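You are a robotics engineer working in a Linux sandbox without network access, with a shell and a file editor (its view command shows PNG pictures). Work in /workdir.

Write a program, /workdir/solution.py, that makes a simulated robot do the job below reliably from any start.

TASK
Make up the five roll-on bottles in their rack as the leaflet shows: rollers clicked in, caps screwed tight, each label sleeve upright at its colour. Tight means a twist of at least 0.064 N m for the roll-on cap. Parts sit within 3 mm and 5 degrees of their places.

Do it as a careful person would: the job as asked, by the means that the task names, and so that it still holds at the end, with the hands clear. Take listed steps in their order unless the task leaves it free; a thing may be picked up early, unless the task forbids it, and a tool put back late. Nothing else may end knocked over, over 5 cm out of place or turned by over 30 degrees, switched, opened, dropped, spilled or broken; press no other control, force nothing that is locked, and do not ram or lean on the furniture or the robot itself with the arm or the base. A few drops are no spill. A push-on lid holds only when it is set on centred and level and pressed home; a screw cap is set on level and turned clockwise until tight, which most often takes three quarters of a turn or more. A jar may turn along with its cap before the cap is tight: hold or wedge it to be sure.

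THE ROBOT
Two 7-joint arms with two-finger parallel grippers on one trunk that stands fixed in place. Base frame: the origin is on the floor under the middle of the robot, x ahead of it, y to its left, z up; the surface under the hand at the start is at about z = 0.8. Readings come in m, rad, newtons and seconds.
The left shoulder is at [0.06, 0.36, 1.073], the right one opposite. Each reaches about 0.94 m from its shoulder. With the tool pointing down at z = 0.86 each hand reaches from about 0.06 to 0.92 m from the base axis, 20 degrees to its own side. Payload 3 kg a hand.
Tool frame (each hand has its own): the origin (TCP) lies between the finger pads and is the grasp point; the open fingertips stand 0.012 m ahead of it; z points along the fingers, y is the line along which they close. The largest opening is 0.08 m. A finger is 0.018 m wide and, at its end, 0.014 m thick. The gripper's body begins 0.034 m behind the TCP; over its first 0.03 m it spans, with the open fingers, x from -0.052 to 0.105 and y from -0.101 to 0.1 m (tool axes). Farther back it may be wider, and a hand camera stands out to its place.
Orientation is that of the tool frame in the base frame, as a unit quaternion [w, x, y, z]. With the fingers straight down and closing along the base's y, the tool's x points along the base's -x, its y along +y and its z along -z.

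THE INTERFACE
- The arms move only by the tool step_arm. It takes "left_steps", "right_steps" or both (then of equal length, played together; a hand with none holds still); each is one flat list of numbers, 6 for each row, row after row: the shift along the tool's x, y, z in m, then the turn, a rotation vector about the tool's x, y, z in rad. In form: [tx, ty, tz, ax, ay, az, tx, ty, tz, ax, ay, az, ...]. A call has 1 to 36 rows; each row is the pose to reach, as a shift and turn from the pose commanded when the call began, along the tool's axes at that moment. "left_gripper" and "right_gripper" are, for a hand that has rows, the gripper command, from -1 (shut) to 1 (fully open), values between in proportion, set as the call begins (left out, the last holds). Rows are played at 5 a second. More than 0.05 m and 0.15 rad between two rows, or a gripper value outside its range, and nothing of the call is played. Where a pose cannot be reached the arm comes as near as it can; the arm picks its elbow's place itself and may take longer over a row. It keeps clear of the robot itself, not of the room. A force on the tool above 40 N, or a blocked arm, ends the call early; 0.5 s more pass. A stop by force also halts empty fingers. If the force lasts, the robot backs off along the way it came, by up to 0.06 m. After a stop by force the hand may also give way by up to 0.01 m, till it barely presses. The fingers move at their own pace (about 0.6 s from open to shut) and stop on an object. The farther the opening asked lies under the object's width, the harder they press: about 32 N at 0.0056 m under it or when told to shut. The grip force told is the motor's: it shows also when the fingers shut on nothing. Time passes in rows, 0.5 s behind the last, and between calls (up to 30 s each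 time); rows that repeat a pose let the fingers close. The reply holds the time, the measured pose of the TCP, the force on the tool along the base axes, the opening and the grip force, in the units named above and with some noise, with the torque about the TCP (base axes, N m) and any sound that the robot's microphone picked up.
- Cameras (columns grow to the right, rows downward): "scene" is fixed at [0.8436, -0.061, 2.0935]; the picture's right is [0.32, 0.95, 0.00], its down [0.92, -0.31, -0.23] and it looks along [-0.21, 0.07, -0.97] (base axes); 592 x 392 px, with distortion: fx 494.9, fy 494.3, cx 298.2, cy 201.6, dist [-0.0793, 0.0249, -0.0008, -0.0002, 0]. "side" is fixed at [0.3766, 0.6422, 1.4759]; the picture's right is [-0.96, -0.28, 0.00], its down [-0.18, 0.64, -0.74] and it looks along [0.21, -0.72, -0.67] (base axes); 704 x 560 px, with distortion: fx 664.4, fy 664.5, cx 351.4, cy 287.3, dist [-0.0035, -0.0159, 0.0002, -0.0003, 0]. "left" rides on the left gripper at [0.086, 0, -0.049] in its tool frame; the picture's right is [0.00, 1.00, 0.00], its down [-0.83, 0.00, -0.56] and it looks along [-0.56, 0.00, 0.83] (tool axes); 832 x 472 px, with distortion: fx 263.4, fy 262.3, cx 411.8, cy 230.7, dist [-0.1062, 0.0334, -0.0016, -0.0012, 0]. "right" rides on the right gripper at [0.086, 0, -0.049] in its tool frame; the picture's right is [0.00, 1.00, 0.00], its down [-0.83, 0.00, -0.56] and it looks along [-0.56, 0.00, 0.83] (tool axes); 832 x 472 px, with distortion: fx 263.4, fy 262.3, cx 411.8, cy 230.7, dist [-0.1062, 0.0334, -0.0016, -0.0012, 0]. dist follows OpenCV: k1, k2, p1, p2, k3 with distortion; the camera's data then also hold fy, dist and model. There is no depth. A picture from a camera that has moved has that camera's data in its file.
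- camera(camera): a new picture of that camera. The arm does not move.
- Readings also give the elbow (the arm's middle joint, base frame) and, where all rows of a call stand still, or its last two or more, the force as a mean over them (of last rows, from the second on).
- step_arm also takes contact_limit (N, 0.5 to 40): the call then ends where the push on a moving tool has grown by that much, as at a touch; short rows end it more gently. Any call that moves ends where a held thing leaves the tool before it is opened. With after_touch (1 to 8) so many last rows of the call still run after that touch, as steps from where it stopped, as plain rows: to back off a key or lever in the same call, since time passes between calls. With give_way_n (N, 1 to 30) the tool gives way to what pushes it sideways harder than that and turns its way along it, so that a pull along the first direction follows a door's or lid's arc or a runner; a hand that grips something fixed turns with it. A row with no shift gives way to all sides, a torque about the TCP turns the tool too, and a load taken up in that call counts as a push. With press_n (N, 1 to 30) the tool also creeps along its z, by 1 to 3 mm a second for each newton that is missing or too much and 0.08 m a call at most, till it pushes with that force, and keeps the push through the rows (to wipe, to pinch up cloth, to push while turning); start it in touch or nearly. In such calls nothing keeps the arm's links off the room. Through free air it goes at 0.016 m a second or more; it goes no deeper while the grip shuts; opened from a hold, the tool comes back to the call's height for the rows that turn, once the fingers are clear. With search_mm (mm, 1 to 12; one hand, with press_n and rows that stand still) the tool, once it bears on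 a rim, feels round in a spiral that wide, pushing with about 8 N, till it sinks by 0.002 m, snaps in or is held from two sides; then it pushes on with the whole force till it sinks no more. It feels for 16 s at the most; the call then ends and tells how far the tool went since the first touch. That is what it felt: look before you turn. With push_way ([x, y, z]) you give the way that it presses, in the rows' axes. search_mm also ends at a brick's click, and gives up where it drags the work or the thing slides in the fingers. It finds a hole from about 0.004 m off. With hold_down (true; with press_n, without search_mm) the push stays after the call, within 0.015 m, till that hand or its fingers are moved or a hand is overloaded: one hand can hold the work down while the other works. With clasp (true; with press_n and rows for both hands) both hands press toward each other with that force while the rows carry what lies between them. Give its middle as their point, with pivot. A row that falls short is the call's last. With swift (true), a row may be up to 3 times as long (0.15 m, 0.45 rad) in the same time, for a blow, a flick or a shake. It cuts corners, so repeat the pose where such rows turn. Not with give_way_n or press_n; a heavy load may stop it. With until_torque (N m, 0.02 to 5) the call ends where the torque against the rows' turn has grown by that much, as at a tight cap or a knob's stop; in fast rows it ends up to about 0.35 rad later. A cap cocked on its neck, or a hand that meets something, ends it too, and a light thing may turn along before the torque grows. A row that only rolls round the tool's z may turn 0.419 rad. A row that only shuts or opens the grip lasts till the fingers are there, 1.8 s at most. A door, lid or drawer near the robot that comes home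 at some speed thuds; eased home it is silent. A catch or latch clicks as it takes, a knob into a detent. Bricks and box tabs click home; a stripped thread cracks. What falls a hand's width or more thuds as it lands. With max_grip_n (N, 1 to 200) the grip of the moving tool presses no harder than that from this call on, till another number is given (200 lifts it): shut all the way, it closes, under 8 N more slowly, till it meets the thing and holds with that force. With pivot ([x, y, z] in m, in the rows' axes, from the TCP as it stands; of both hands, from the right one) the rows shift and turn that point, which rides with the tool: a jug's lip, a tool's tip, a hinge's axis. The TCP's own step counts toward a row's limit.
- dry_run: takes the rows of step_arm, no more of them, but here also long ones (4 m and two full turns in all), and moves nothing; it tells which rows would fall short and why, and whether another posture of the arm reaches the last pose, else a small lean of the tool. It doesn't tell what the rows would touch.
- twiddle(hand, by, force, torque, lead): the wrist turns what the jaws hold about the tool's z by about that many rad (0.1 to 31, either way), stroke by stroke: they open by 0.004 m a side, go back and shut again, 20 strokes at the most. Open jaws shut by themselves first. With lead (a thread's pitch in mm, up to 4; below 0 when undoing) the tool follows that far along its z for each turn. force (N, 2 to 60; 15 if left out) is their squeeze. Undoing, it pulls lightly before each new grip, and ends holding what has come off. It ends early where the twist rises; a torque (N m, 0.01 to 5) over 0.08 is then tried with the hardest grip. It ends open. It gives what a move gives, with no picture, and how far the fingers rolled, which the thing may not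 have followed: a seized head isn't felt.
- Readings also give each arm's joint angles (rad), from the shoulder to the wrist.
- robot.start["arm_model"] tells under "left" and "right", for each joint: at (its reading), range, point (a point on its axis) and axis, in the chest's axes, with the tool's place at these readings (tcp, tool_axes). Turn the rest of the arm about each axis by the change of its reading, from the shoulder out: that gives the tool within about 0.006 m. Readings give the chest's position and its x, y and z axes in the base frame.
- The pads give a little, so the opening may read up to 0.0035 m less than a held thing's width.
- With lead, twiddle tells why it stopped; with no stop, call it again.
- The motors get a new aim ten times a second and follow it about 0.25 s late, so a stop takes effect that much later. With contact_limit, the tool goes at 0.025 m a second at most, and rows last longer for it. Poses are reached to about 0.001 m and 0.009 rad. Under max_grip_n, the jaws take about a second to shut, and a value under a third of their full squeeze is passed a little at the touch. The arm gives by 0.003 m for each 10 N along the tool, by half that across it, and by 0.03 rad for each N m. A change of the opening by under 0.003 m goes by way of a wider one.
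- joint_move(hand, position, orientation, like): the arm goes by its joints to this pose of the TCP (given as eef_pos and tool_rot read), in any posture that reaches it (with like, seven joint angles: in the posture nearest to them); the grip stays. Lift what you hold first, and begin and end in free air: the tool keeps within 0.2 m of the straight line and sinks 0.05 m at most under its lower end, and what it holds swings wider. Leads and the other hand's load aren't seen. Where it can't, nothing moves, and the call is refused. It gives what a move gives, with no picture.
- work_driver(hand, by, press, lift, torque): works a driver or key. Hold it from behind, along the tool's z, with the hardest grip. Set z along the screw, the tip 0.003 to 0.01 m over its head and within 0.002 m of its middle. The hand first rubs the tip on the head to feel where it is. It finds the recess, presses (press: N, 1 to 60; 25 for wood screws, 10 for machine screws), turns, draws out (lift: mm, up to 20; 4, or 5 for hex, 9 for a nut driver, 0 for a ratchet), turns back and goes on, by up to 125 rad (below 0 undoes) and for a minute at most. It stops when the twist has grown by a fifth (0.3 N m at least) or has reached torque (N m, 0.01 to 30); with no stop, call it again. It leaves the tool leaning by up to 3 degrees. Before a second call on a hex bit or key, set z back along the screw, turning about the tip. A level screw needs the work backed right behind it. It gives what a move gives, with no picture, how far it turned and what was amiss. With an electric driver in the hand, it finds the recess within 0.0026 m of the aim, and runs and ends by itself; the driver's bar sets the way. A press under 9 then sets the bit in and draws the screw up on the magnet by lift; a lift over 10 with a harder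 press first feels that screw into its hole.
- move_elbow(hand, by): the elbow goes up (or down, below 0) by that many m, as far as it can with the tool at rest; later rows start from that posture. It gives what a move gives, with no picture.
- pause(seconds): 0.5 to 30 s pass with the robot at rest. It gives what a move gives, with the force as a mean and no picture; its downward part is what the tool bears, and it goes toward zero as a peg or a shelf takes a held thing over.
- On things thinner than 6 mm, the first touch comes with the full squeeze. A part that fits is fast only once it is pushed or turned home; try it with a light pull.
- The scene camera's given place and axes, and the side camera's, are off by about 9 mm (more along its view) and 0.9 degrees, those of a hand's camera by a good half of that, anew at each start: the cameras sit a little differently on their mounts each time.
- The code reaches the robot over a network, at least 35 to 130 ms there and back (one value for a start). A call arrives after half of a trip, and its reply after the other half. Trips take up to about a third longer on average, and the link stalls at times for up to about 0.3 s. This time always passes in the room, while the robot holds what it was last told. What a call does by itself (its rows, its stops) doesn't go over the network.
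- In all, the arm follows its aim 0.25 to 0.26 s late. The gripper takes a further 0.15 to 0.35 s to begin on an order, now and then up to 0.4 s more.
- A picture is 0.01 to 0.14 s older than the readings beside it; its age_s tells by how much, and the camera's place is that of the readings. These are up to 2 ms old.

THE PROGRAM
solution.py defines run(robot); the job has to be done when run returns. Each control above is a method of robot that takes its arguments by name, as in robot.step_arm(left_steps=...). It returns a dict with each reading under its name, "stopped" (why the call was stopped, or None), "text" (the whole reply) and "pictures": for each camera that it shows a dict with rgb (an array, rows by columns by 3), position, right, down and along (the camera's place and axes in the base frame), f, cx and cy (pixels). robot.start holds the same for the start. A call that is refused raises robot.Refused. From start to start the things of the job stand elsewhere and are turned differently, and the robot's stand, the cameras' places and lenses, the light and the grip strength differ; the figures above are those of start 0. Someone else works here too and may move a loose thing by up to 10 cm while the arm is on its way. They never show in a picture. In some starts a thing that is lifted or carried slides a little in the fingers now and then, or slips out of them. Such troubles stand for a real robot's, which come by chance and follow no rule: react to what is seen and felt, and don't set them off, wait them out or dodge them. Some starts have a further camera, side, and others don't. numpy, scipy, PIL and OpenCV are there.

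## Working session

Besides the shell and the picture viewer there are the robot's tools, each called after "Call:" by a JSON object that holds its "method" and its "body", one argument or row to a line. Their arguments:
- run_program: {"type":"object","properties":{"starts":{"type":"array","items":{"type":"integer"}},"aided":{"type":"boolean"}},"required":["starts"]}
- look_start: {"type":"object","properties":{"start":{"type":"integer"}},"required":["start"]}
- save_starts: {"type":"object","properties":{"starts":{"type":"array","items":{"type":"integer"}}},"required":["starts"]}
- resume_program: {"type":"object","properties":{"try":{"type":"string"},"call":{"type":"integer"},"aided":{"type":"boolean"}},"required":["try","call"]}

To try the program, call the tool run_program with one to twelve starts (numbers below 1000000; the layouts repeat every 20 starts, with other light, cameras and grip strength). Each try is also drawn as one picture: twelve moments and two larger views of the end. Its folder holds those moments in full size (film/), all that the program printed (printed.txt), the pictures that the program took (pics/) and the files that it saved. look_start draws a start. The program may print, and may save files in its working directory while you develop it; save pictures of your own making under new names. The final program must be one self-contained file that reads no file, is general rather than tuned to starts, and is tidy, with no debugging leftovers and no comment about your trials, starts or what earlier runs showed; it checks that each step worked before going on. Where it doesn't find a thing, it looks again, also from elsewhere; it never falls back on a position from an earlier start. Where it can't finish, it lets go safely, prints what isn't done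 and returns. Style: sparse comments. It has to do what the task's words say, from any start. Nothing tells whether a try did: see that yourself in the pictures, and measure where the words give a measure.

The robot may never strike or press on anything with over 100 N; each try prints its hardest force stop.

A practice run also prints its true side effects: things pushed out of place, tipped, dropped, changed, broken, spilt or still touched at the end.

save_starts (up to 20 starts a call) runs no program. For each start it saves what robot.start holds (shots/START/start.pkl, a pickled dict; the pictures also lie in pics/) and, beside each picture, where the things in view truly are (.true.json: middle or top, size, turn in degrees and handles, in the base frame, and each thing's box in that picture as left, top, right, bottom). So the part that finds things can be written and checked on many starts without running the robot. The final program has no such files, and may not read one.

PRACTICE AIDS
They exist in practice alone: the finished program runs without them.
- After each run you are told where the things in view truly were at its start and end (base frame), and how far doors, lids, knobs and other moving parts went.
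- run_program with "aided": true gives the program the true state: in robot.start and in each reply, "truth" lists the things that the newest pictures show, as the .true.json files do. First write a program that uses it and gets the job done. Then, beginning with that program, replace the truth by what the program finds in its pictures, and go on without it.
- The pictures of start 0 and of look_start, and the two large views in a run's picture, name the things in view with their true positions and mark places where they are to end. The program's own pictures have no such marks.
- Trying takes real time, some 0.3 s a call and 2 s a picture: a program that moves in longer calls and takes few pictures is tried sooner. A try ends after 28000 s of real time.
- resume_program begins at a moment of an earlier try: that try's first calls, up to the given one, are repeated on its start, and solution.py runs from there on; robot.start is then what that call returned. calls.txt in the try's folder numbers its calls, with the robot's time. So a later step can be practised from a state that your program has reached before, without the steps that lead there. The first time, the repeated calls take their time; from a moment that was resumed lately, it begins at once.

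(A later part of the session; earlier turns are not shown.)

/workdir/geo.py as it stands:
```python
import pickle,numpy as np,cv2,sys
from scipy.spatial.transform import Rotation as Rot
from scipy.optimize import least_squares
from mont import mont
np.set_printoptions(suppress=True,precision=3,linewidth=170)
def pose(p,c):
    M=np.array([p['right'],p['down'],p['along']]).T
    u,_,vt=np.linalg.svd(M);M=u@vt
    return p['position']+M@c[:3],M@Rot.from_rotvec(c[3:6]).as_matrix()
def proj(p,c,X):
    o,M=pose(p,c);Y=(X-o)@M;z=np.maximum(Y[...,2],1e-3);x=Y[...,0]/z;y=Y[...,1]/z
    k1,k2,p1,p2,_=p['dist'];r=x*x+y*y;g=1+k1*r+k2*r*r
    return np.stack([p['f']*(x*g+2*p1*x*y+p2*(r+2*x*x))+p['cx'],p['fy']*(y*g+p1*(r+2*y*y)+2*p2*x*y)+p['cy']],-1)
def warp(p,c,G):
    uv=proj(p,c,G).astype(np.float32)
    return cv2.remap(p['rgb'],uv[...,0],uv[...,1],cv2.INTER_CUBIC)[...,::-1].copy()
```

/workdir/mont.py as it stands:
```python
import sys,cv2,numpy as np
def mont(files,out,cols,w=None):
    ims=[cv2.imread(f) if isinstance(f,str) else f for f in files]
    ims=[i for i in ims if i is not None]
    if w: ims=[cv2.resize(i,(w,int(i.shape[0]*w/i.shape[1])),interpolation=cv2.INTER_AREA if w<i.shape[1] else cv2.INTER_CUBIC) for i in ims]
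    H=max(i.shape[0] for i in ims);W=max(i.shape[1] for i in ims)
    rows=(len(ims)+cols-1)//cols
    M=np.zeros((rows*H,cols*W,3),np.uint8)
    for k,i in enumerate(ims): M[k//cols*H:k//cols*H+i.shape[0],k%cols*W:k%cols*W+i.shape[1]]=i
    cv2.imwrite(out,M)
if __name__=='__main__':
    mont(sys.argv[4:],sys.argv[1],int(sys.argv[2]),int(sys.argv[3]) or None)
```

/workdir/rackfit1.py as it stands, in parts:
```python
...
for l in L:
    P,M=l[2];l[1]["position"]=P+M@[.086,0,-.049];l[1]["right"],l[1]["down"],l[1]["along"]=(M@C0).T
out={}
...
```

Call:
{"method": "run_program", "body": {
  "starts": [101,103,106,108,112,115,116,118],
  "aided": true
}}

```text
start 101: the program ran to its end; ended at 68 s after 46 calls; force stops 0; side effects: none; picture: runs/013_start101/film.png
truly, at the start (base frame, m): bottle rack middle [0.722, 0.103, 0.814], turned -93.0 degrees; roll-on bottle middle [0.565, 0.326, 0.834], turned 81.0 degrees; purple label sleeve middle [0.616, 0.046, 0.813], turned 71.0 degrees; roll-on bottle middle [0.552, 0.405, 0.834], turned 63.0 degrees; green label sleeve middle [0.59, 0.27, 0.813], turned 176.0 degrees; roll-on bottle middle [0.623, 0.346, 0.834], turned -91.0 degrees; yellow label sleeve middle [0.624, -0.013, 0.813], turned -107.0 degrees; roll-on bottle middle [0.683, 0.273, 0.834], turned -56.0 degrees; pink label sleeve middle [0.62, 0.126, 0.813], turned -7.0 degrees; roll-on bottle middle [0.713, 0.391, 0.834], turned -126.0 degrees; blue label sleeve middle [0.641, 0.198, 0.813], turned 129.0 degrees; roller insert middle [0.56, 0.45, 0.812], turned -98.0 degrees; roll-on cap middle [0.547, -0.05, 0.816], turned 79.0 degrees; roller insert middle [0.565, -0.091, 0.812], turned 70.0 degrees; roll-on cap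 middle [0.643, -0.306, 0.816], turned 115.0 degrees; roller insert middle [0.68, -0.06, 0.812], turned 76.0 degrees
truly, at the end (base frame, m): bottle rack middle [0.722, 0.103, 0.814], turned -93.0 degrees; roll-on bottle middle [0.565, 0.326, 0.834], turned 81.0 degrees; purple label sleeve middle [0.616, 0.046, 0.813], turned 71.0 degrees; roll-on bottle middle [0.552, 0.405, 0.834], turned 63.0 degrees; green label sleeve middle [0.59, 0.27, 0.813], turned 176.0 degrees; roll-on bottle middle [0.623, 0.346, 0.834], turned -91.0 degrees; yellow label sleeve middle [0.624, -0.013, 0.813], turned -107.0 degrees; roll-on bottle middle [0.683, 0.273, 0.834], turned -56.0 degrees; pink label sleeve middle [0.62, 0.126, 0.813], turned -7.0 degrees; roll-on bottle middle [0.713, 0.391, 0.834], turned -126.0 degrees; blue label sleeve middle [0.641, 0.198, 0.813], turned 129.0 degrees; roller insert middle [0.56, 0.45, 0.812], turned -98.0 degrees; roll-on cap middle [0.547, -0.05, 0.816], turned 79.0 degrees; roller insert middle [0.565, -0.091, 0.812], turned 70.0 degrees; roll-on cap middle [0.643, -0.306, 0.816], turned 115.0 degrees; roller insert middle [0.68, -0.06, 0.812], turned 76.0 degrees

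start 103: the program ran to its end; ended at 71 s after 46 calls; force stops 0; side effects: none; picture: runs/013_start103/film.png
truly, at the start (base frame, m): bottle rack middle [0.788, 0.086, 0.814], turned -88.0 degrees; roll-on bottle middle [0.598, 0.259, 0.834], turned -90.0 degrees; purple label sleeve middle [0.663, 0.035, 0.813], turned -85.0 degrees; roll-on bottle middle [0.657, 0.331, 0.834], turned 135.0 degrees; green label sleeve middle [0.703, 0.222, 0.813], turned -111.0 degrees; roll-on bottle middle [0.738, 0.339, 0.834], turned 154.0 degrees; yellow label sleeve middle [0.717, -0.021, 0.813], turned 95.0 degrees; roll-on bottle middle [0.703, 0.28, 0.834], turned -88.0 degrees; pink label sleeve middle [0.691, 0.084, 0.813], turned -105.0 degrees; roll-on bottle middle [0.791, 0.342, 0.834], turned 125.0 degrees; blue label sleeve middle [0.707, 0.166, 0.813], turned 134.0 degrees; roller insert middle [0.652, 0.146, 0.812], turned -130.0 degrees; roll-on cap middle [0.576, -0.067, 0.816], turned -122.0 degrees; roller insert middle [0.696, -0.069, 0.812], turned -27.0 degrees; roll-on cap middle [0.709, -0.29, 0.816], turned -40.0 degrees; roller insert middle [0.653, -0.211, 0.812], turned -155.0 degrees
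truly, at the end (base frame, m): bottle rack middle [0.788, 0.086, 0.814], turned -88.0 degrees; roll-on bottle middle [0.598, 0.259, 0.834], turned -90.0 degrees; purple label sleeve middle [0.663, 0.035, 0.813], turned -85.0 degrees; roll-on bottle middle [0.657, 0.331, 0.834], turned 135.0 degrees; green label sleeve middle [0.703, 0.222, 0.813], turned -111.0 degrees; roll-on bottle middle [0.738, 0.339, 0.834], turned 154.0 degrees; yellow label sleeve middle [0.717, -0.021, 0.813], turned 95.0 degrees; roll-on bottle middle [0.703, 0.28, 0.834], turned -88.0 degrees; pink label sleeve middle [0.691, 0.084, 0.813], turned -105.0 degrees; roll-on bottle middle [0.791, 0.342, 0.834], turned 125.0 degrees; blue label sleeve middle [0.707, 0.166, 0.813], turned 134.0 degrees; roller insert middle [0.652, 0.146, 0.812], turned -130.0 degrees; roll-on cap middle [0.576, -0.067, 0.816], turned -122.0 degrees; roller insert middle [0.696, -0.069, 0.812], turned -27.0 degrees; roll-on cap middle [0.709, -0.29, 0.816], turned -40.0 degrees; roller insert middle [0.653, -0.211, 0.812], turned -155.0 degrees

start 106: the program ran to its end; ended at 65 s after 46 calls; force stops 0; side effects: none; picture: runs/013_start106/film.png
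truly, at the start (base frame, m): bottle rack middle [0.714, 0.124, 0.814], turned -93.0 degrees; roll-on bottle middle [0.61, 0.424, 0.834], turned -84.0 degrees; purple label sleeve middle [0.631, 0.077, 0.813], turned -94.0 degrees; roll-on bottle middle [0.654, 0.471, 0.834], turned 42.0 degrees; green label sleeve middle [0.681, 0.291, 0.813], turned -84.0 degrees; roll-on bottle middle [0.58, 0.355, 0.834], turned 176.0 degrees; yellow label sleeve middle [0.637, -0.022, 0.813], turned -78.0 degrees; roll-on bottle middle [0.726, 0.323, 0.834], turned -92.0 degrees; pink label sleeve middle [0.617, 0.132, 0.813], turned -92.0 degrees; roll-on bottle middle [0.662, 0.34, 0.834], turned -40.0 degrees; blue label sleeve middle [0.639, 0.211, 0.813], turned -105.0 degrees; roller insert middle [0.513, 0.219, 0.812], turned 79.0 degrees; roll-on cap middle [0.54, 0.011, 0.816], turned 18.0 degrees; roller insert middle [0.685, 0.411, 0.812], turned 159.0 degrees; roll-on cap middle [0.566, -0.179, 0.816], turned 109.0 degrees; roller insert middle [0.576, 0.292, 0.812], turned 76.0 degrees
truly, at the end (base frame, m): bottle rack middle [0.714, 0.124, 0.814], turned -93.0 degrees; roll-on bottle middle [0.61, 0.424, 0.834], turned -84.0 degrees; purple label sleeve middle [0.631, 0.077, 0.813], turned -94.0 degrees; roll-on bottle middle [0.654, 0.471, 0.834], turned 42.0 degrees; green label sleeve middle [0.681, 0.291, 0.813], turned -84.0 degrees; roll-on bottle middle [0.58, 0.355, 0.834], turned 176.0 degrees; yellow label sleeve middle [0.637, -0.022, 0.813], turned -78.0 degrees; roll-on bottle middle [0.726, 0.323, 0.834], turned -92.0 degrees; pink label sleeve middle [0.617, 0.132, 0.813], turned -92.0 degrees; roll-on bottle middle [0.662, 0.34, 0.834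], turned -40.0 degrees; blue label sleeve middle [0.639, 0.211, 0.813], turned -105.0 degrees; roller insert middle [0.513, 0.219, 0.812], turned 79.0 degrees; roll-on cap middle [0.54, 0.011, 0.816], turned 18.0 degrees; roller insert middle [0.685, 0.411, 0.812], turned 159.0 degrees; roll-on cap middle [0.566, -0.179, 0.816], turned 109.0 degrees; roller insert middle [0.576, 0.292, 0.812], turned 76.0 degrees

start 108: the program ran to its end; ended at 67 s after 46 calls; force stops 0; side effects: none; picture: runs/013_start108/film.png
truly, at the start (base frame, m): bottle rack middle [0.731, -0.003, 0.814], turned -89.0 degrees; roll-on bottle middle [0.584, 0.294, 0.834], turned 133.0 degrees; purple label sleeve middle [0.659, -0.055, 0.813], turned -81.0 degrees; roll-on bottle middle [0.537, 0.291, 0.834], turned -95.0 degrees; green label sleeve middle [0.545, 0.153, 0.813], turned 27.0 degrees; roll-on bottle middle [0.692, 0.314, 0.834], turned 168.0 degrees; yellow label sleeve middle [0.649, -0.149, 0.813], turned -64.0 degrees; roll-on bottle middle [0.669, 0.218, 0.834], turned -98.0 degrees; pink label sleeve middle [0.651, 0.007, 0.813], turned 71.0 degrees; roll-on bottle middle [0.767, 0.249, 0.834], turned -74.0 degrees; blue label sleeve middle [0.646, 0.166, 0.813], turned -54.0 degrees; roller insert middle [0.713, -0.201, 0.812], turned 67.0 degrees; roll-on cap middle [0.555, -0.154, 0.816], turned -8.0 degrees; roller insert middle [0.753, 0.176, 0.812], turned -123.0 degrees; roll-on cap middle [0.608, -0.374, 0.816], turned -5.0 degrees; roller insert middle [0.646, 0.051, 0.812], turned -18.0 degrees
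truly, at the end (base frame, m): bottle rack middle [0.731, -0.003, 0.814], turned -89.0 degrees; roll-on bottle middle [0.584, 0.294, 0.834], turned 133.0 degrees; purple label sleeve middle [0.659, -0.055, 0.813], turned -81.0 degrees; roll-on bottle middle [0.537, 0.291, 0.834], turned -95.0 degrees; green label sleeve middle [0.545, 0.153, 0.813], turned 27.0 degrees; roll-on bottle middle [0.692, 0.314, 0.834], turned 168.0 degrees; yellow label sleeve middle [0.649, -0.149, 0.813], turned -64.0 degrees; roll-on bottle middle [0.669, 0.218, 0.834], turned -98.0 degrees; pink label sleeve middle [0.651, 0.007, 0.813], turned 71.0 degrees; roll-on bottle middle [0.767, 0.249, 0.834], turned -74.0 degrees; blue label sleeve middle [0.646, 0.166, 0.813], turned -54.0 degrees; roller insert middle [0.713, -0.201, 0.812], turned 67.0 degrees; roll-on cap middle [0.555, -0.154, 0.816], turned -8.0 degrees; roller insert middle [0.753, 0.176, 0.812], turned -123.0 degrees; roll-on cap middle [0.608, -0.374, 0.816], turned -5.0 degrees; roller insert middle [0.646, 0.051, 0.812], turned -18.0 degrees

start 112: the program ran to its end; ended at 65 s after 44 calls; force stops 0; side effects: none; picture: runs/013_start112/film.png
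truly, at the start (base frame, m): bottle rack middle [0.728, 0.067, 0.814], turned -90.0 degrees; roll-on bottle middle [0.628, 0.358, 0.834], turned -5.0 degrees; purple label sleeve middle [0.613, -0.031, 0.813], turned -31.0 degrees; roll-on bottle middle [0.686, 0.375, 0.834], turned -103.0 degrees; green label sleeve middle [0.595, 0.226, 0.813], turned 27.0 degrees; roll-on bottle middle [0.655, 0.156, 0.834], turned 172.0 degrees; yellow label sleeve middle [0.652, -0.108, 0.813], turned -65.0 degrees; roll-on bottle middle [0.703, 0.248, 0.834], turned -81.0 degrees; pink label sleeve middle [0.653, 0.029, 0.813], turned -115.0 degrees; roll-on bottle middle [0.592, 0.313, 0.834], turned -119.0 degrees; blue label sleeve middle [0.625, 0.087, 0.813], turned -42.0 degrees; roller insert middle [0.513, -0.039, 0.812], turned 59.0 degrees; roll-on cap middle [0.569, -0.221, 0.816], turned 105.0 degrees; roller insert middle [0.678, -0.162, 0.812], turned -87.0 degrees; roll-on cap middle [0.645, -0.364, 0.816], turned 0.0 degrees; roller insert middle [0.568, -0.059, 0.812], turned 19.0 degrees
truly, at the end (base frame, m): bottle rack middle [0.728, 0.067, 0.814], turned -90.0 degrees; roll-on bottle middle [0.628, 0.358, 0.834], turned -5.0 degrees; purple label sleeve middle [0.613, -0.031, 0.813], turned -31.0 degrees; roll-on bottle middle [0.686, 0.375, 0.834], turned -103.0 degrees; green label sleeve middle [0.595, 0.226, 0.813], turned 27.0 degrees; roll-on bottle middle [0.655, 0.156, 0.834], turned 172.0 degrees; yellow label sleeve middle [0.652, -0.108, 0.813], turned -65.0 degrees; roll-on bottle middle [0.703, 0.248, 0.834], turned -81.0 degrees; pink label sleeve middle [0.653, 0.029, 0.813], turned -115.0 degrees; roll-on bottle middle [0.592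, 0.313, 0.834], turned -119.0 degrees; blue label sleeve middle [0.625, 0.087, 0.813], turned -42.0 degrees; roller insert middle [0.513, -0.039, 0.812], turned 59.0 degrees; roll-on cap middle [0.569, -0.221, 0.816], turned 105.0 degrees; roller insert middle [0.678, -0.162, 0.812], turned -87.0 degrees; roll-on cap middle [0.645, -0.364, 0.816], turned 0.0 degrees; roller insert middle [0.568, -0.059, 0.812], turned 19.0 degrees

start 115: the program ran to its end; ended at 68 s after 46 calls; force stops 0; side effects: none; picture: runs/013_start115/film.png
truly, at the start (base frame, m): bottle rack middle [0.728, 0.041, 0.814], turned 94.0 degrees; roll-on bottle middle [0.523, 0.168, 0.834], turned -144.0 degrees; purple label sleeve middle [0.636, -0.054, 0.813], turned -98.0 degrees; roll-on bottle middle [0.559, 0.32, 0.834], turned 160.0 degrees; green label sleeve middle [0.628, 0.213, 0.813], turned -18.0 degrees; roll-on bottle middle [0.705, 0.273, 0.834], turned 115.0 degrees; yellow label sleeve middle [0.651, -0.13, 0.813], turned -88.0 degrees; roll-on bottle middle [0.632, 0.149, 0.834], turned -177.0 degrees; pink label sleeve middle [0.624, 0.024, 0.813], turned -105.0 degrees; roll-on bottle middle [0.544, 0.226, 0.834], turned 155.0 degrees; blue label sleeve middle [0.647, 0.084, 0.813], turned 67.0 degrees; roller insert middle [0.592, -0.109, 0.812], turned 13.0 degrees; roll-on cap middle [0.558, -0.214, 0.816], turned 75.0 degrees; roller insert middle [0.603, -0.194, 0.812], turned 100.0 degrees; roll-on cap middle [0.631, -0.343, 0.816], turned 145.0 degrees; roller insert middle [0.511, 0.066, 0.812], turned 129.0 degrees
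truly, at the end (base frame, m): bottle rack middle [0.728, 0.041, 0.814], turned 94.0 degrees; roll-on bottle middle [0.523, 0.168, 0.834], turned -144.0 degrees; purple label sleeve middle [0.636, -0.054, 0.813], turned -98.0 degrees; roll-on bottle middle [0.559, 0.32, 0.834], turned 160.0 degrees; green label sleeve middle [0.628, 0.213, 0.813], turned -18.0 degrees; roll-on bottle middle [0.705, 0.273, 0.834], turned 115.0 degrees; yellow label sleeve middle [0.651, -0.13, 0.813], turned -88.0 degrees; roll-on bottle middle [0.632, 0.149, 0.834], turned -177.0 degrees; pink label sleeve middle [0.624, 0.024, 0.813], turned -105.0 degrees; roll-on bottle middle [0.544, 0.226, 0.834], turned 155.0 degrees; blue label sleeve middle [0.647, 0.084, 0.813], turned 67.0 degrees; roller insert middle [0.592, -0.109, 0.812], turned 13.0 degrees; roll-on cap middle [0.558, -0.214, 0.816], turned 75.0 degrees; roller insert middle [0.603, -0.194, 0.812], turned 100.0 degrees; roll-on cap middle [0.631, -0.343, 0.816], turned 145.0 degrees; roller insert middle [0.511, 0.066, 0.812], turned 129.0 degrees

start 116: the program ran to its end; ended at 71 s after 46 calls; force stops 0; side effects: none; picture: runs/013_start116/film.png
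truly, at the start (base frame, m): bottle rack middle [0.782, 0.111, 0.814], turned -93.0 degrees; roll-on bottle middle [0.636, 0.246, 0.834], turned 13.0 degrees; purple label sleeve middle [0.662, 0.028, 0.813], turned -150.0 degrees; roll-on bottle middle [0.688, 0.427, 0.834], turned -51.0 degrees; green label sleeve middle [0.743, 0.293, 0.813], turned -82.0 degrees; roll-on bottle middle [0.693, 0.277, 0.834], turned 29.0 degrees; yellow label sleeve middle [0.66, -0.037, 0.813], turned -93.0 degrees; roll-on bottle middle [0.795, 0.284, 0.834], turned -34.0 degrees; pink label sleeve middle [0.708, 0.22, 0.813], turned -68.0 degrees; roll-on bottle middle [0.68, 0.362, 0.834], turned 179.0 degrees; blue label sleeve middle [0.698, 0.106, 0.813], turned -61.0 degrees; roller insert middle [0.59, 0.304, 0.812], turned -30.0 degrees; roll-on cap middle [0.62, -0.098, 0.816], turned -56.0 degrees; roller insert middle [0.748, 0.346, 0.812], turned 80.0 degrees; roll-on cap middle [0.637, -0.169, 0.816], turned -106.0 degrees; roller insert middle [0.706, -0.268, 0.812], turned 123.0 degrees
truly, at the end (base frame, m): bottle rack middle [0.782, 0.111, 0.814], turned -93.0 degrees; roll-on bottle middle [0.636, 0.246, 0.834], turned 13.0 degrees; purple label sleeve middle [0.662, 0.028, 0.813], turned -150.0 degrees; roll-on bottle middle [0.688, 0.427, 0.834], turned -51.0 degrees; green label sleeve middle [0.743, 0.293, 0.813], turned -82.0 degrees; roll-on bottle middle [0.693, 0.277, 0.834], turned 29.0 degrees; yellow label sleeve middle [0.66, -0.037, 0.813], turned -93.0 degrees; roll-on bottle middle [0.795, 0.284, 0.834], turned -34.0 degrees; pink label sleeve middle [0.708, 0.22, 0.813], turned -68.0 degrees; roll-on bottle middle [0.68, 0.362, 0.834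], turned 179.0 degrees; blue label sleeve middle [0.698, 0.106, 0.813], turned -61.0 degrees; roller insert middle [0.59, 0.304, 0.812], turned -30.0 degrees; roll-on cap middle [0.62, -0.098, 0.816], turned -56.0 degrees; roller insert middle [0.748, 0.346, 0.812], turned 80.0 degrees; roll-on cap middle [0.637, -0.169, 0.816], turned -106.0 degrees; roller insert middle [0.706, -0.268, 0.812], turned 123.0 degrees

start 118: the program ran to its end; ended at 67 s after 44 calls; force stops 0; side effects: none; picture: runs/013_start118/film.png
truly, at the start (base frame, m): bottle rack middle [0.778, 0.0, 0.814], turned -90.0 degrees; roll-on bottle middle [0.621, 0.162, 0.834], turned -70.0 degrees; purple label sleeve middle [0.671, -0.066, 0.813], turned -65.0 degrees; roll-on bottle middle [0.67, 0.183, 0.834], turned -78.0 degrees; green label sleeve middle [0.694, 0.118, 0.813], turned -172.0 degrees; roll-on bottle middle [0.691, 0.314, 0.834], turned 40.0 degrees; yellow label sleeve middle [0.703, -0.142, 0.813], turned -90.0 degrees; roll-on bottle middle [0.739, 0.199, 0.834], turned 160.0 degrees; pink label sleeve middle [0.702, 0.007, 0.813], turned -77.0 degrees; roll-on bottle middle [0.809, 0.255, 0.834], turned 5.0 degrees; blue label sleeve middle [0.707, 0.061, 0.813], turned -81.0 degrees; roller insert middle [0.591, -0.188, 0.812], turned 65.0 degrees; roll-on cap middle [0.652, -0.239, 0.816], turned -89.0 degrees; roller insert middle [0.736, 0.304, 0.812], turned -96.0 degrees; roll-on cap middle [0.618, -0.339, 0.816], turned 155.0 degrees; roller insert middle [0.626, 0.207, 0.812], turned -77.0 degrees
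truly, at the end (base frame, m): bottle rack middle [0.778, 0.0, 0.814], turned -90.0 degrees; roll-on bottle middle [0.621, 0.162, 0.834], turned -70.0 degrees; purple label sleeve middle [0.671, -0.066, 0.813], turned -65.0 degrees; roll-on bottle middle [0.67, 0.183, 0.834], turned -78.0 degrees; green label sleeve middle [0.694, 0.118, 0.813], turned -172.0 degrees; roll-on bottle middle [0.691, 0.314, 0.834], turned 40.0 degrees; yellow label sleeve middle [0.703, -0.142, 0.813], turned -90.0 degrees; roll-on bottle middle [0.739, 0.199, 0.834], turned 160.0 degrees; pink label sleeve middle [0.702, 0.007, 0.813], turned -77.0 degrees; roll-on bottle middle [0.809, 0.255, 0.834], turned 5.0 degrees; blue label sleeve middle [0.707, 0.061, 0.813], turned -81.0 degrees; roller insert middle [0.591, -0.188, 0.812], turned 65.0 degrees; roll-on cap middle [0.652, -0.239, 0.816], turned -89.0 degrees; roller insert middle [0.736, 0.304, 0.812], turned -96.0 degrees; roll-on cap middle [0.618, -0.339, 0.816], turned 155.0 degrees; roller insert middle [0.626, 0.207, 0.812], turned -77.0 degrees
```

```bash
cd /workdir; ls runs; df -h . | tail -1
```

```text
002_start15
003_start0
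004_start0
005_start0
006_start0
007_start0
008_start0
009_start0
010_start0
011_start0
012_start0
013_start101
013_start103
013_start106
013_start108
013_start112
013_start115
013_start116
013_start118
/dev/vda        252G  2.0G   80G   3% /
```

```bash
cd /workdir
python3 - <<'E'
from geo import *
import glob
ims=[]
for f in sorted(glob.glob('runs/013*/log.pkl')):
    L=pickle.load(open(f,'rb'))
    for h in ('left','right'):
        S=[l for l in L if l[0]==h]
        ims.append(S[1][1]['rgb'][::-1,::-1,::-1][170:,100:732])
mont(ims[:15],'tmp/a.png',3)
E
```

```text
(no output)
```

View /workdir/tmp/a.png

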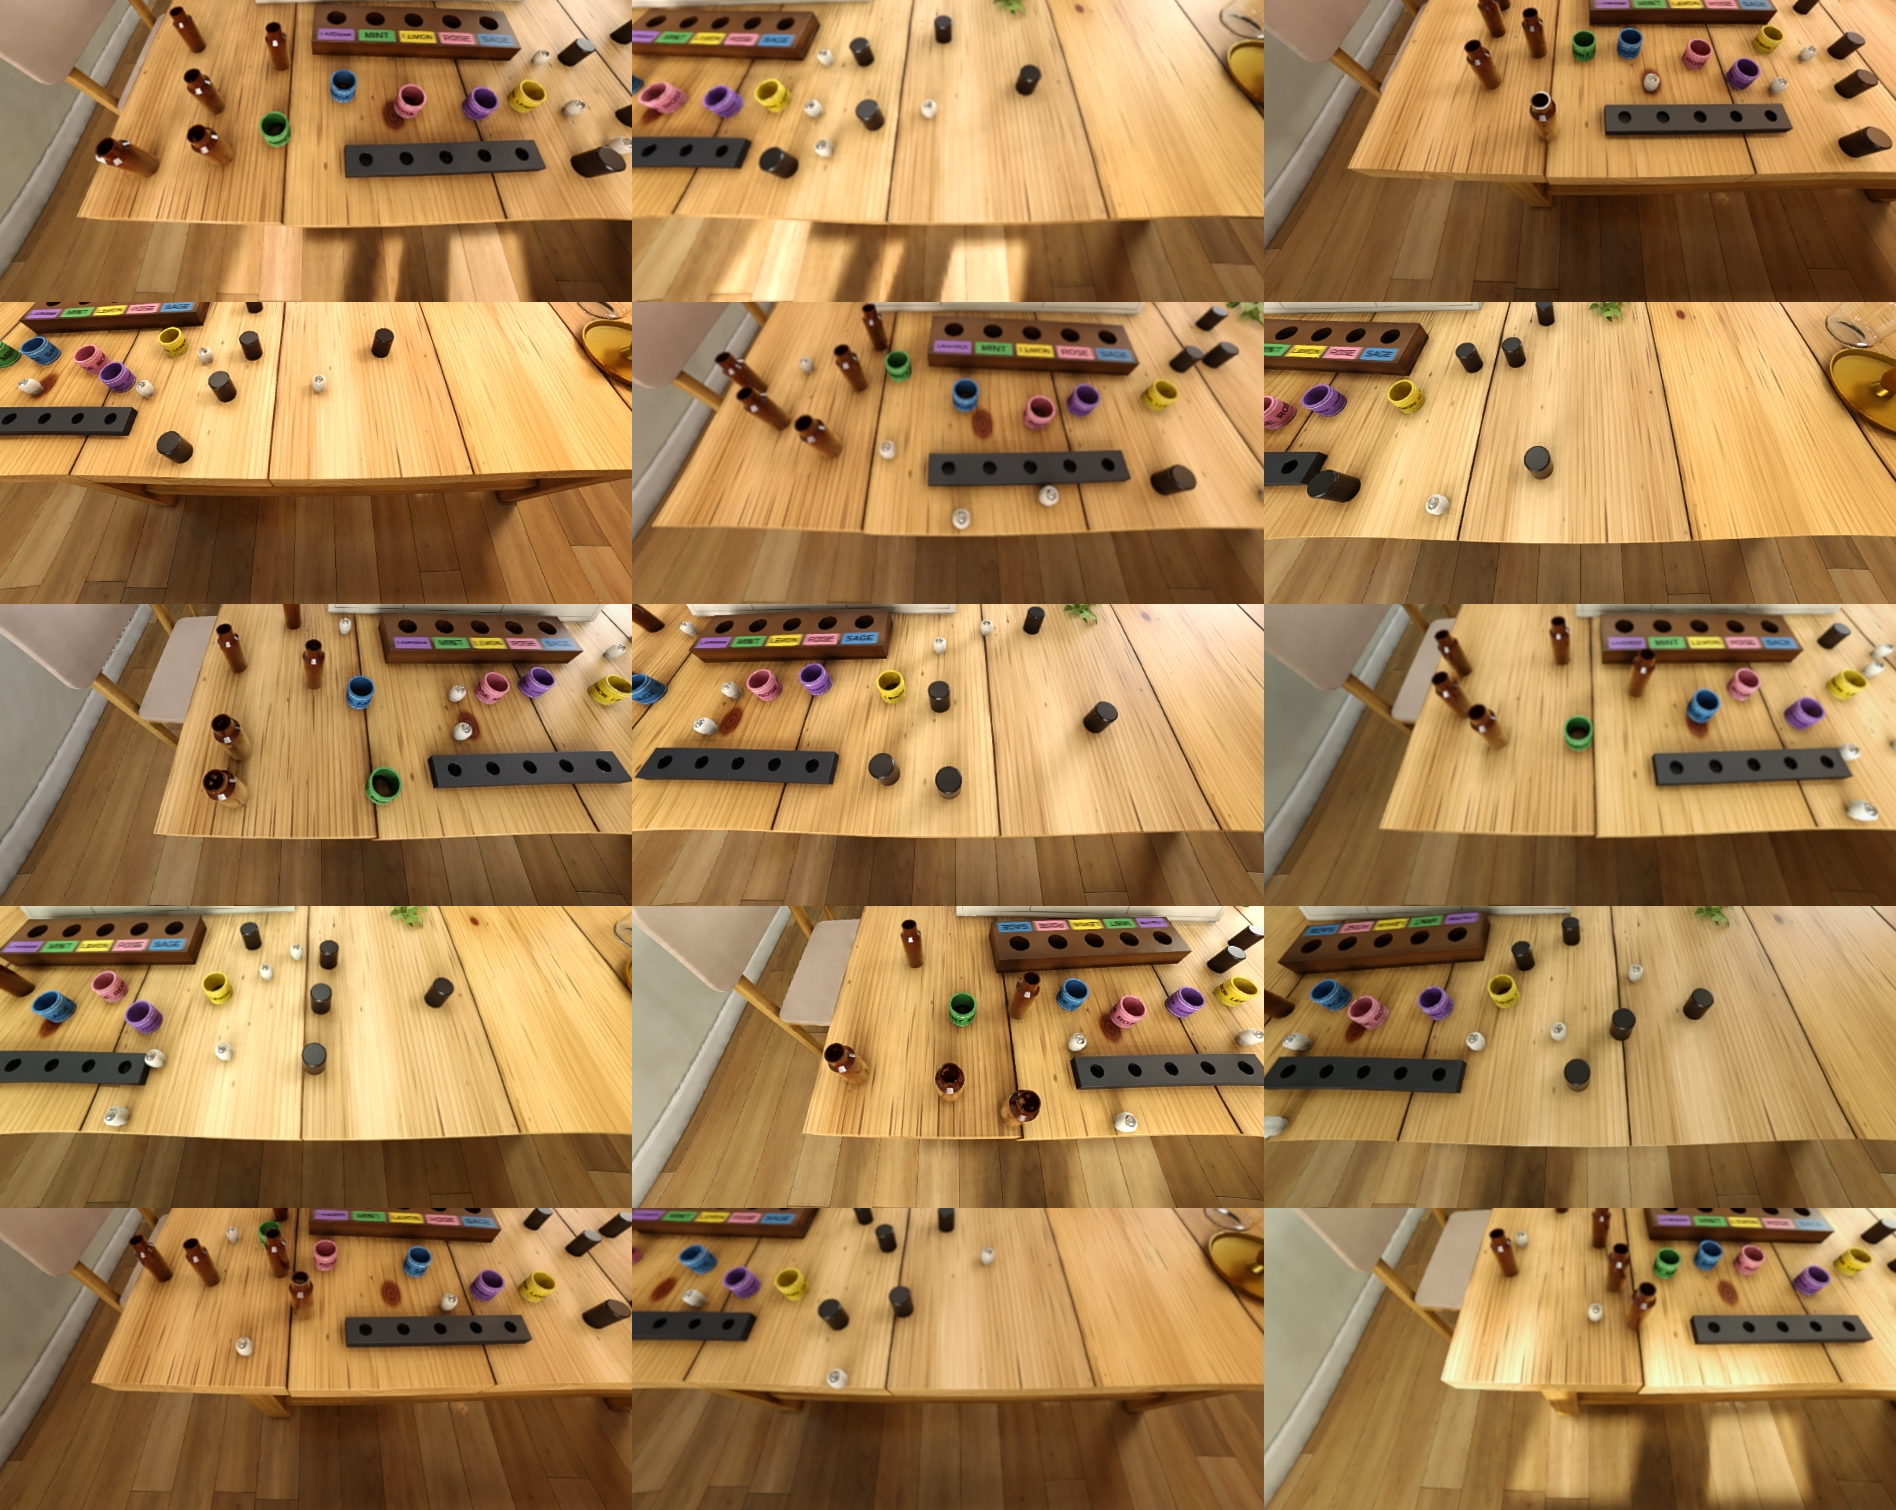

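```bash
cd /workdir; mkdir -p src; cat > src/a_head.py <<'E'
"""Make up five roll-on bottles in their rack: bottles, rollers, caps, then label sleeves."""
from dataclasses import dataclass, field

import cv2
import numpy as np
from scipy.ndimage import gaussian_filter1d
from scipy.optimize import least_squares, linear_sum_assignment
from scipy.spatial.transform import Rotation

MM = 1e-3
UP = np.array([0.0, 0.0, 1.0])
TOOL_DOWN = np.diag([-1.0, 1.0, -1.0])
CAMERA_PLACE = np.array([0.086, 0.0, -0.049])
CAMERA_AXES = np.array([[0, 1, 0], [-0.8269, 0, -0.5624], [-0.5624, 0, 0.8269]]).T
TIP, PALM = 12 * MM, 34 * MM

RACK_HALF = np.array([130, 33]) * MM
RACK_HEIGHT, HOLE_FLOOR = 28 * MM, 8 * MM
HOLE_PITCH, HOLE_ROW, HOLE_RADIUS = 50 * MM, 8 * MM, 12.6 * MM
LABEL_ROW, LABEL_HALF = -21 * MM, np.array([22.1, 9.0]) * MM

HUES = {"purple": (283, 28), "green": (112, 35), "yellow": (52, 8), "pink": (354, 13), "blue": (205, 28)}


def unit(v):
    return v / np.maximum(np.linalg.norm(v, axis=-1, keepdims=True), 1e-12)


def ramp(x, zero, one):
    return np.clip((x - zero) / (one - zero), 0, 1)


def wrap(angle):
    return (angle + np.pi) % (2 * np.pi) - np.pi


def spin(yaw):
    return Rotation.from_euler("z", yaw).as_matrix()


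def turned(vector):
    return Rotation.from_rotvec(vector).as_matrix()


def apart(a, b):
    return np.linalg.norm(np.asarray(a)[..., :2] - np.asarray(b)[..., :2], axis=-1)


def at(point, z):
    return np.array([point[0], point[1], z])


def grid(low, high, step, z):
    x, y = np.meshgrid(np.arange(low[0], high[0] + 1e-9, step), np.arange(low[1], high[1] + 1e-9, step),
                       indexing="ij")
    return np.dstack([x, y, np.full(x.shape, z)])


E
cat > src/b_view.py <<'E'
class View:
    """A picture from a hand camera; mount holds the six corrections to that camera's given pose."""

    def __init__(self, picture, offset, mount, gap):
        self.rgb = np.ascontiguousarray(picture["rgb"], np.uint8)
        self.focal = np.array([picture["f"], picture.get("fy", picture["f"])])
        self.middle = np.array([picture["cx"], picture["cy"]])
        self.dist = np.array(picture.get("dist", np.zeros(5)), float)
        u, _, vt = np.linalg.svd(np.array([picture["right"], picture["down"], picture["along"]]).T)
        self.given = np.array(picture["position"]) + offset, u @ vt
        self.mount, self.gap = mount, gap
        self.maps = {}

    def pose(self, mount=None):
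        mount = self.mount if mount is None else mount
        place, axes = self.given
        return place + axes @ mount[:3], axes @ turned(mount[3:])

    @property
    def eye(self):
        return self.pose()[0]

    def project(self, points, mount=None):
        place, axes = self.pose(mount)
        local = (points - place) @ axes
        depth = np.maximum(local[..., 2], 1e-3)
        x, y = local[..., 0] / depth, local[..., 1] / depth
        k1, k2, p1, p2, k3 = self.dist
        r = np.minimum(x * x + y * y, 5.0)
        gain = 1 + r * (k1 + r * (k2 + r * k3))
        bent = [x * gain + 2 * p1 * x * y + p2 * (r + 2 * x * x), y * gain + p1 * (r + 2 * y * y) + 2 * p2 * x * y]
        return np.stack(bent, -1) * self.focal + self.middle

    def rays(self, pixels):
        flat = ((pixels - self.middle) / self.focal).reshape(-1, 1, 2)
        flat = cv2.undistortPointsIter(flat, np.eye(3), self.dist, None, None, (3, 40, 1e-9)).reshape(-1, 2)
        return unit(np.c_[flat, np.ones(len(flat))] @ self.pose()[1].T)

    def sample(self, name, pixels):
        if name not in self.maps:
            self.maps[name] = self.draw(name)
        flat = np.clip(pixels, -9, 9999).reshape(-1, 2).astype(np.float32)
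        block = np.pad(flat, ((0, 1024 - len(flat) % 1024), (0, 0))).reshape(-1, 1024, 2)
        image = self.maps[name]
        values = cv2.remap(image, block, None, cv2.INTER_CUBIC if name == "rgb" else cv2.INTER_LINEAR)
        return values.reshape(-1, *image.shape[2:])[:len(flat)].reshape(*pixels.shape[:-1], *image.shape[2:])

    def draw(self, name):
        if name == "rgb":
            return self.rgb.astype(np.float32)
        return self.free_of_gripper() if name == "free" else likeness(self.rgb, name)

    def free_of_gripper(self):
        place, axes = self.given
        tool = axes @ CAMERA_AXES.T
        mask = np.zeros(self.rgb.shape[:2], np.float32)
        palm = self.project(place + tool @ ([0.022, 0, -0.032] - CAMERA_PLACE))
        mask[4:min(int(palm[1]), len(mask) - 4), 4:-4] = 1
        for side in (-1, 1):
            for section in ([(-1, 14), (17, 14), (-1, -10), (21, -10)], [(0, -8), (21, -5), (33, -20), (33, -40), (8, -40)]):
                corners = np.array([[x * MM, side * (self.gap / 2 + y * MM), z * MM] for y, z in section for x in (-12, 12)])
                hull = cv2.convexHull(self.project(place + (corners - CAMERA_PLACE) @ tool.T).round().astype(np.int32))
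                cv2.fillConvexPoly(mask, hull, 0)
        return mask

    def shows(self, points, parts=()):
        """Which points lie in the picture, hidden neither by the gripper nor by the given parts."""
        seen = self.sample("free", self.project(points)) > 0.5
        for part in parts:
            seen &= ~part.hides(self.eye, points)
        return seen

    def across(self, points, tangents, outward):
        """Pixels of contour points and the outward normals of the contour there."""
        pixels = self.project(points)
        along = unit(self.project(points + tangents * 1e-4) - pixels)
        normals = np.stack([-along[..., 1], along[..., 0]], -1)
        sign = ((self.project(points + outward * 1e-4) - pixels) * normals).sum(-1, keepdims=True)
        return pixels, np.where(sign < 0, -normals, normals)

    def edges(self, pixels, normals, reach, brighter=False):
        """The strongest nearby edge along each normal: its pixel and whether there is one."""
        steps = np.arange(-reach - 2, reach + 2.01, 0.25)
        colours = self.sample("rgb", pixels[:, None] + steps[:, None] * normals[:, None])
        slope = gaussian_filter1d(colours, 2.5, axis=1, order=1) * 4
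        strength = slope.mean(2) if brighter else np.sqrt((slope ** 2).mean(2))
        inner = strength[:, 8:-8]
        peaks = (inner >= strength[:, 7:-9]) & (inner >= strength[:, 9:-7])
        best = (inner * peaks * np.exp(-(steps[8:-8] / reach) ** 2)).argmax(1) + 8
        before, peak, after = (strength[np.arange(len(best)), best + k] for k in (-1, 0, 1))
        shift = steps[best] + 0.25 * np.clip(0.5 * (before - after) / (before - 2 * peak + after - 1e-6), -1, 1)
        return pixels + shift[:, None] * normals, (peak > 2.5) & (peak >= before) & (peak >= after)


def likeness(rgb, name):
    """How much each pixel looks like the named material, from 0 to 1."""
    hue, saturation, value = cv2.split(cv2.cvtColor(rgb.astype(np.float32) / 255, cv2.COLOR_RGB2HSV))
    if name in HUES:
        middle, width = HUES[name]
        like = ramp(abs((hue - middle + 180) % 360 - 180), 1.4 * width, 0.8 * width) * ramp(saturation, 0.08, 0.2)
    else:
        like = ramp(value, 0.6, 0.4)
    return like.astype(np.float32)


E
cat > src/c_rack.py <<'E'
def rack_contours():
    """Edge points of the holes and labels on the rack's top, their normals toward the brighter side, their hole."""
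    rows = []
    for hole in range(5):
        x = (hole - 2) * HOLE_PITCH
        for angle in np.arange(20) * np.pi / 10:
            c, s = np.cos(angle), np.sin(angle)
            rows.append([x + HOLE_RADIUS * c, HOLE_ROW + HOLE_RADIUS * s, 0, c, s, 0, hole])
        for side in (-1, 1):
            for t in np.linspace(-0.88, 0.88, 12):
                rows.append([x + t * LABEL_HALF[0], LABEL_ROW + side * LABEL_HALF[1], 0.35 * MM, 0, -side, 0, -1])
            for t in (-0.8, -0.65, -0.5, 0.5, 0.65, 0.8):
                rows.append([x + side * LABEL_HALF[0], LABEL_ROW + t * LABEL_HALF[1], 0.35 * MM, -side, 0, 0, -1])
    rows = np.array(rows)
    return rows[:, :3], rows[:, 3:6], rows[:, 6]


RACK_POINTS, RACK_NORMALS, RACK_POINT_HOLE = rack_contours()
LABEL_SPOTS = np.array([[[(hole - 2) * HOLE_PITCH + x * MM, LABEL_ROW + y * MM, 0]
                         for x in (-17, 0, 17) for y in (-5.5, 5.5)] for hole in range(5)])
BODY_SPOTS = np.array([[x * HOLE_PITCH / 2, y * MM, 0] for x in range(-5, 6) for y in (-4, 10, 24)])


@dataclass
class Rack:
    top: np.ndarray
    yaw: float

    def world(self, local):
        return self.top + np.asarray(local) @ spin(self.yaw).T

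    def hole(self, index):
        return self.world([(index - 2) * HOLE_PITCH, HOLE_ROW, 0])

    def distance(self, points):
        local = (np.asarray(points) - self.top) @ spin(self.yaw)
        return np.linalg.norm(np.maximum(abs(local[..., :2]) - RACK_HALF, 0), axis=-1)


def mean_likeness(views, name, points, parts=()):
    """Likeness at the points, averaged over the last axis and over the views that show them."""
    total = weight = 0
    for view in views:
        seen = view.shows(points, parts)
        total = total + (view.sample(name, view.project(points)) * seen).sum(-1)
        weight = weight + seen.sum(-1)
    return total / (weight + 0.5)


def label_colours(views, rack):
    scores = np.array([mean_likeness(views, name, rack.world(LABEL_SPOTS)) for name in HUES]).T
    return [list(HUES)[k] for k in linear_sum_assignment(-scores)[1]]


def search_rack(views, z):
    """The pose at which five labels of five colours lie beside a dark bar."""
    spots = grid((0.3, -0.7), (1.0, 0.7), 3 * MM, z).reshape(-1, 1, 3)
    marks = np.max([mean_likeness(views, name, spots) for name in ("purple", "blue")], 0)
    seeds = spots[np.argsort(-marks)[:min(400, (marks > 0.25).sum())], 0]
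    best, found = 0.2, None
    for yaw in np.radians(np.arange(0, 360, 3)) if len(seeds) else ():
        labels = LABEL_SPOTS @ spin(yaw).T
        tops = (seeds[:, None] - labels.mean(1)).reshape(-1, 3)
        dark = mean_likeness(views, "dark", tops[:, None] + BODY_SPOTS @ spin(yaw).T)
        tops, dark = tops[dark > 0.5], dark[dark > 0.5]
        if len(tops):
            score = dark * np.mean([mean_likeness(views, name, tops[:, None, None] + labels).max(1) for name in HUES], 0)
            if score.max() > best:
                best, found = score.max(), Rack(tops[score.argmax()], yaw)
    return found


def rack_edges(view, rack, reach, parts):
    points, normals = rack.world(RACK_POINTS), RACK_NORMALS @ spin(rack.yaw).T
    pixels, across = view.across(points, np.cross(normals, UP), normals)
    found, good = view.edges(pixels, across, reach, brighter=True)
    seen = view.shows(points, parts)
    return found, across, good & seen, seen.sum()


def align_rack(view, rack, parts=(), span=12 * MM):
    """Slide and turn the rack to where its edges meet the most contrast."""
    seen = view.shows(rack.world(RACK_POINTS), parts)
    shifts = grid((-span, -span), (span, span), 1.2 * MM, 0).reshape(-1, 1, 3)
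    best, found = 0, rack
    for yaw in rack.yaw + np.radians(np.arange(-4, 4.1, 1)) if seen.any() else ():
        points, normals = Rack(rack.top, yaw).world(RACK_POINTS[seen]), RACK_NORMALS[seen] @ spin(yaw).T
        across = view.across(points, np.cross(normals, UP), normals)[1]
        pixels = view.project(points + shifts)
        step = (view.sample("rgb", pixels + 1.5 * across) - view.sample("rgb", pixels - 1.5 * across)).mean(-1)
        score = np.clip(step, -15, 40).mean(1)
        if score.max() > best:
            best, found = score.max(), Rack(rack.top + shifts[score.argmax(), 0], yaw)
    return found


def fit_rack(view, rack, parts=()):
    """The rack's exact pose near the given one, or None if it is not there."""
    rack = align_rack(view, rack, parts)
    for reach in (3, 2, 1.5):
        found, across, good, seen = rack_edges(view, rack, reach, parts)
        if good.sum() < 25:
            return None

        def errors(x):
            moved = Rack(rack.top + at(x, 0) * MM, rack.yaw + x[2] / 100)
            return np.r_[((view.project(moved.world(RACK_POINTS)) - found) * across).sum(1)[good] + x[3], x[3]]

        fit = least_squares(errors, np.zeros(4), loss="cauchy", f_scale=0.3)
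        rack = Rack(rack.top + at(fit.x, 0) * MM, rack.yaw + fit.x[2] / 100)
    return rack if (abs(fit.fun) < 0.6).sum() > 0.55 * seen else None


def calibrate(views, rack):
    """Fit the camera's mount and the rack's height to views of the rack; True if they all agree."""
    racks = [align_rack(view, rack, span=18 * MM) for view in views]
    mount, x = views[0].mount, np.r_[views[0].mount, rack.top, rack.yaw, 0, 0]
    for reach in (5, 4, 3, 2, 1.5):
        edges = [rack_edges(view, guess, reach, ()) for view, guess in zip(views, racks)]

        def errors(x):
            points = Rack(x[6:9], x[9]).world(RACK_POINTS)
            swell = np.where(RACK_POINT_HOLE < 0, x[10], x[11])
            return [(((view.project(points, x[:6]) - found) * across).sum(1) + swell)[good]
                    for view, (found, across, good, _) in zip(views, edges)]

        x = least_squares(lambda x: np.concatenate(errors(x) + [x[:6] * 30, x[10:]]), x, loss="cauchy",
                          f_scale=reach / 5, x_scale=np.r_[np.full(10, MM), 1, 1]).x
        mount[:] = x[:6]
        racks = [Rack(x[6:9], x[9])] * len(views)
    agree = [(abs(error) < 0.6).sum() / max(edge[3], 60) for error, edge in zip(errors(x), edges)]
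    return racks[0], min(agree) > 0.55


E
cat > t_rack.py <<'E'
import glob,pickle,time
exec(''.join(open(f).read() for f in sorted(glob.glob('src/[a-c]_*.py'))))
np.set_printoptions(suppress=True,precision=2,linewidth=170)
out={}
for f in sorted(glob.glob('runs/013*/log.pkl')):
    L=pickle.load(open(f,'rb'))
    for h in ('left','right'):
        S=[l for l in L if l[0]==h];m=np.zeros(6)
        off=np.mean([l[2][0]+l[2][1]@CAMERA_PLACE-l[1]['position'] for l in S],0)
        V=[View(l[1],off,m,.08) for l in S];t=time.time()
        r=search_rack(V[:3],.828);t1=time.time()
        r2,ok=calibrate(V[3:7],r);t2=time.time()
        fs=[fit_rack(v,r2) for v in V[2:7]]
        print(f[14:17],h[0],r2.top*1e3,round(np.degrees(wrap(r2.yaw)),2),ok,m*1e3,''.join(c[0] for c in label_colours(V[3:7],r2)),[q and round(float(apart(q.top,r2.top))*1e3,2) for q in fs],'%.1f %.1f %.1f'%(t1-t,t2-t1,time.time()-t2))
        out[f,h]=(off,m,r2.top,r2.yaw)
pickle.dump(out,open('tmp/cals.pkl','wb'))
E
python3 t_rack.py
```

```text
101 l [722.65 102.74 828.24] -93.09 True [-1.25  1.5  -6.59  6.66 13.21 14.38] pgypb [0.58, 0.01, 0.06, 0.06, 0.07] 3.4 1.2 1.0
101 r [722.48 102.71 827.21] -93.03 True [-0.8  -5.6  -6.54 -5.69  4.16  0.99] pgypb [0.28, 0.01, 0.07, 0.08, 0.15] 2.8 1.4 0.9
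103 l [745.84  84.22 828.55] 91.46 True [ 2.   -1.09  5.93  0.27 -3.37 -3.61] bpygp [0.84, 0.01, 0.06, 0.06, 0.04] 5.2 1.6 0.9
103 r [745.68  84.39 827.97] 91.47 True [ 8.82 -0.01  6.07  0.8  -5.34  8.47] bpygp [0.58, 0.01, 0.02, 0.01, 0.05] 3.7 1.4 0.8
106 l [714.1  124.28 828.04] -93.36 True [ 7.02 -0.55 -4.08 -6.48 -2.11  1.19] pgypb [0.25, 0.02, 0.11, 0.06, 0.14] 3.3 1.2 0.9
106 r [714.21 124.34 828.71] -93.37 True [ 2.06 -0.22  8.2  -3.92 -6.13 -1.37] pgypb [0.13, 0.03, 0.09, 0.04, 0.11] 3.5 1.2 1.3
108 l [730.57  -2.72 826.65] -89.32 True [-6.47  0.18  3.48 -5.11 -7.6   0.31] pgypb [0.68, 0.01, 0.05, 0.09, 0.1] 4.7 1.3 0.9
108 r [730.72  -2.68 827.42] -89.3 True [-0.03 -4.56  1.73 -5.21  9.09  3.99] pgypb [0.81, 0.04, 0.09, 0.07, 0.09] 4.0 1.2 0.8
112 l [727.62  66.43 826.98] -89.42 True [ 1.4  -1.83 -1.44 -8.05  0.17  5.52] pgypb [0.38, 0.04, 0.05, 0.05, 0.05] 3.1 1.3 0.9
112 r [685.84  66.1  827.3 ] 90.68 True [-3.86  1.69 -1.19  0.67 -2.02 -6.51] bpygp [1.13, 0.26, 0.25, 0.22, 0.26] 3.0 1.3 0.8
115 l [728.21  41.13 828.09] 94.02 True [ 1.02 -1.22 -2.94 -6.06  3.3  -1.89] pgypb [0.42, 0.02, 0.0, 0.0, 0.04] 3.7 1.1 0.8
115 r [728.3   41.16 828.55] 94.1 True [-3.01  3.33  5.88  2.97  9.24  5.07] pgypb [0.35, 0.02, 0.07, 0.07, 0.11] 6.3 1.0 0.7
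116 l [782.18 110.48 827.79] -93.06 True [ 7.74  4.3   4.29 -5.72  0.26  3.69] pgypb [0.39, 0.01, 0.02, 0.01, 0.04] 3.9 1.1 0.8
116 r [782.12 110.72 828.04] -92.93 True [ -0.97   0.66   6.5    0.68  -7.84 -10.06] pgypb [0.52, 0.05, 0.02, 0.05, 0.11] 5.8 1.3 0.8
118 l [778.02  -0.05 828.83] -89.94 True [ 1.36  1.77  0.19 -2.61  3.69 -8.8 ] pgypb [1.21, 0.01, 0.12, 0.11, 0.24] 3.7 1.0 1.0
118 r [777.87  -0.12 828.25] -89.95 True [ 0.11 -3.23 -2.86 -0.28  5.47 -9.  ] pgypb [0.38, 0.02, 0.1, 0.04, 0.11] 5.2 1.3 0.8
```

```bash
cd /workdir; python3 - <<'E'
from geo import *
L3=pickle.load(open('runs/004_start0/log.pkl','rb'));cal=pickle.load(open('tmp/cal1.pkl','rb'))['left']
L6=pickle.load(open('runs/006_start0/log.pkl','rb'));L7=pickle.load(open('runs/007_start0/log.pkl','rb'));L12=pickle.load(open('runs/012_start0/log.pkl','rb'))
B=[(11,0),(12,1),(12,53),(9,57),(9,68),(7.3,68)];Ro=[(5,0),(6.3,2),(6.3,8),(8,8),(8,17),(5.5,21),(3,23),(0.1,24)];C=[(11.8,0),(11.8,30.5),(10.5,32)];S=[(14.5,0),(14.5,26),(12.5,26)]
off=np.array([-.36,.55,.35])*1e-3
ims=[]
for l,prof,b,w in ((L3[15],Ro,(.521,.0131,.8),45),(L6[2],Ro,(.7178,.0014,.8858),45),(L3[19],B,(.626,.267,.8),65),(L6[1],B,(.718,.0008,.808),65),(L3[13],C,(.545,-.134,.8),50),(L12[2],C,(.724,-.002,.864),50),(L3[10],S,(.618,-.014,.8),50),(L12[0],S,(.7244,-.0018,.9042),65)):
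    p=l[1];b=np.array(b)+off;c=proj(p,cal,b+[0,0,prof[-1][1]/2e3]);k=240/w
    A=np.array([[-k,0,240+k*c[0]],[0,-k,240+k*c[1]]])
    im=cv2.warpAffine(p['rgb'][...,::-1].copy(),A,(480,480),flags=cv2.INTER_CUBIC);im=(255*(im/255)**.7).astype(np.uint8)
    t=np.linspace(0,2*np.pi,40)
    for r,z in prof:
        uv=proj(p,cal,b+np.c_[r*np.cos(t),r*np.sin(t),z+0*t]*1e-3)@A[:,:2].T+A[:,2]
        for q in uv: cv2.circle(im,tuple(int(round(a)) for a in q),1,(0,255,0),-1)
    ims.append(im)
mont(ims,'tmp/a.png',4)
E
```

```text
(no output)
```

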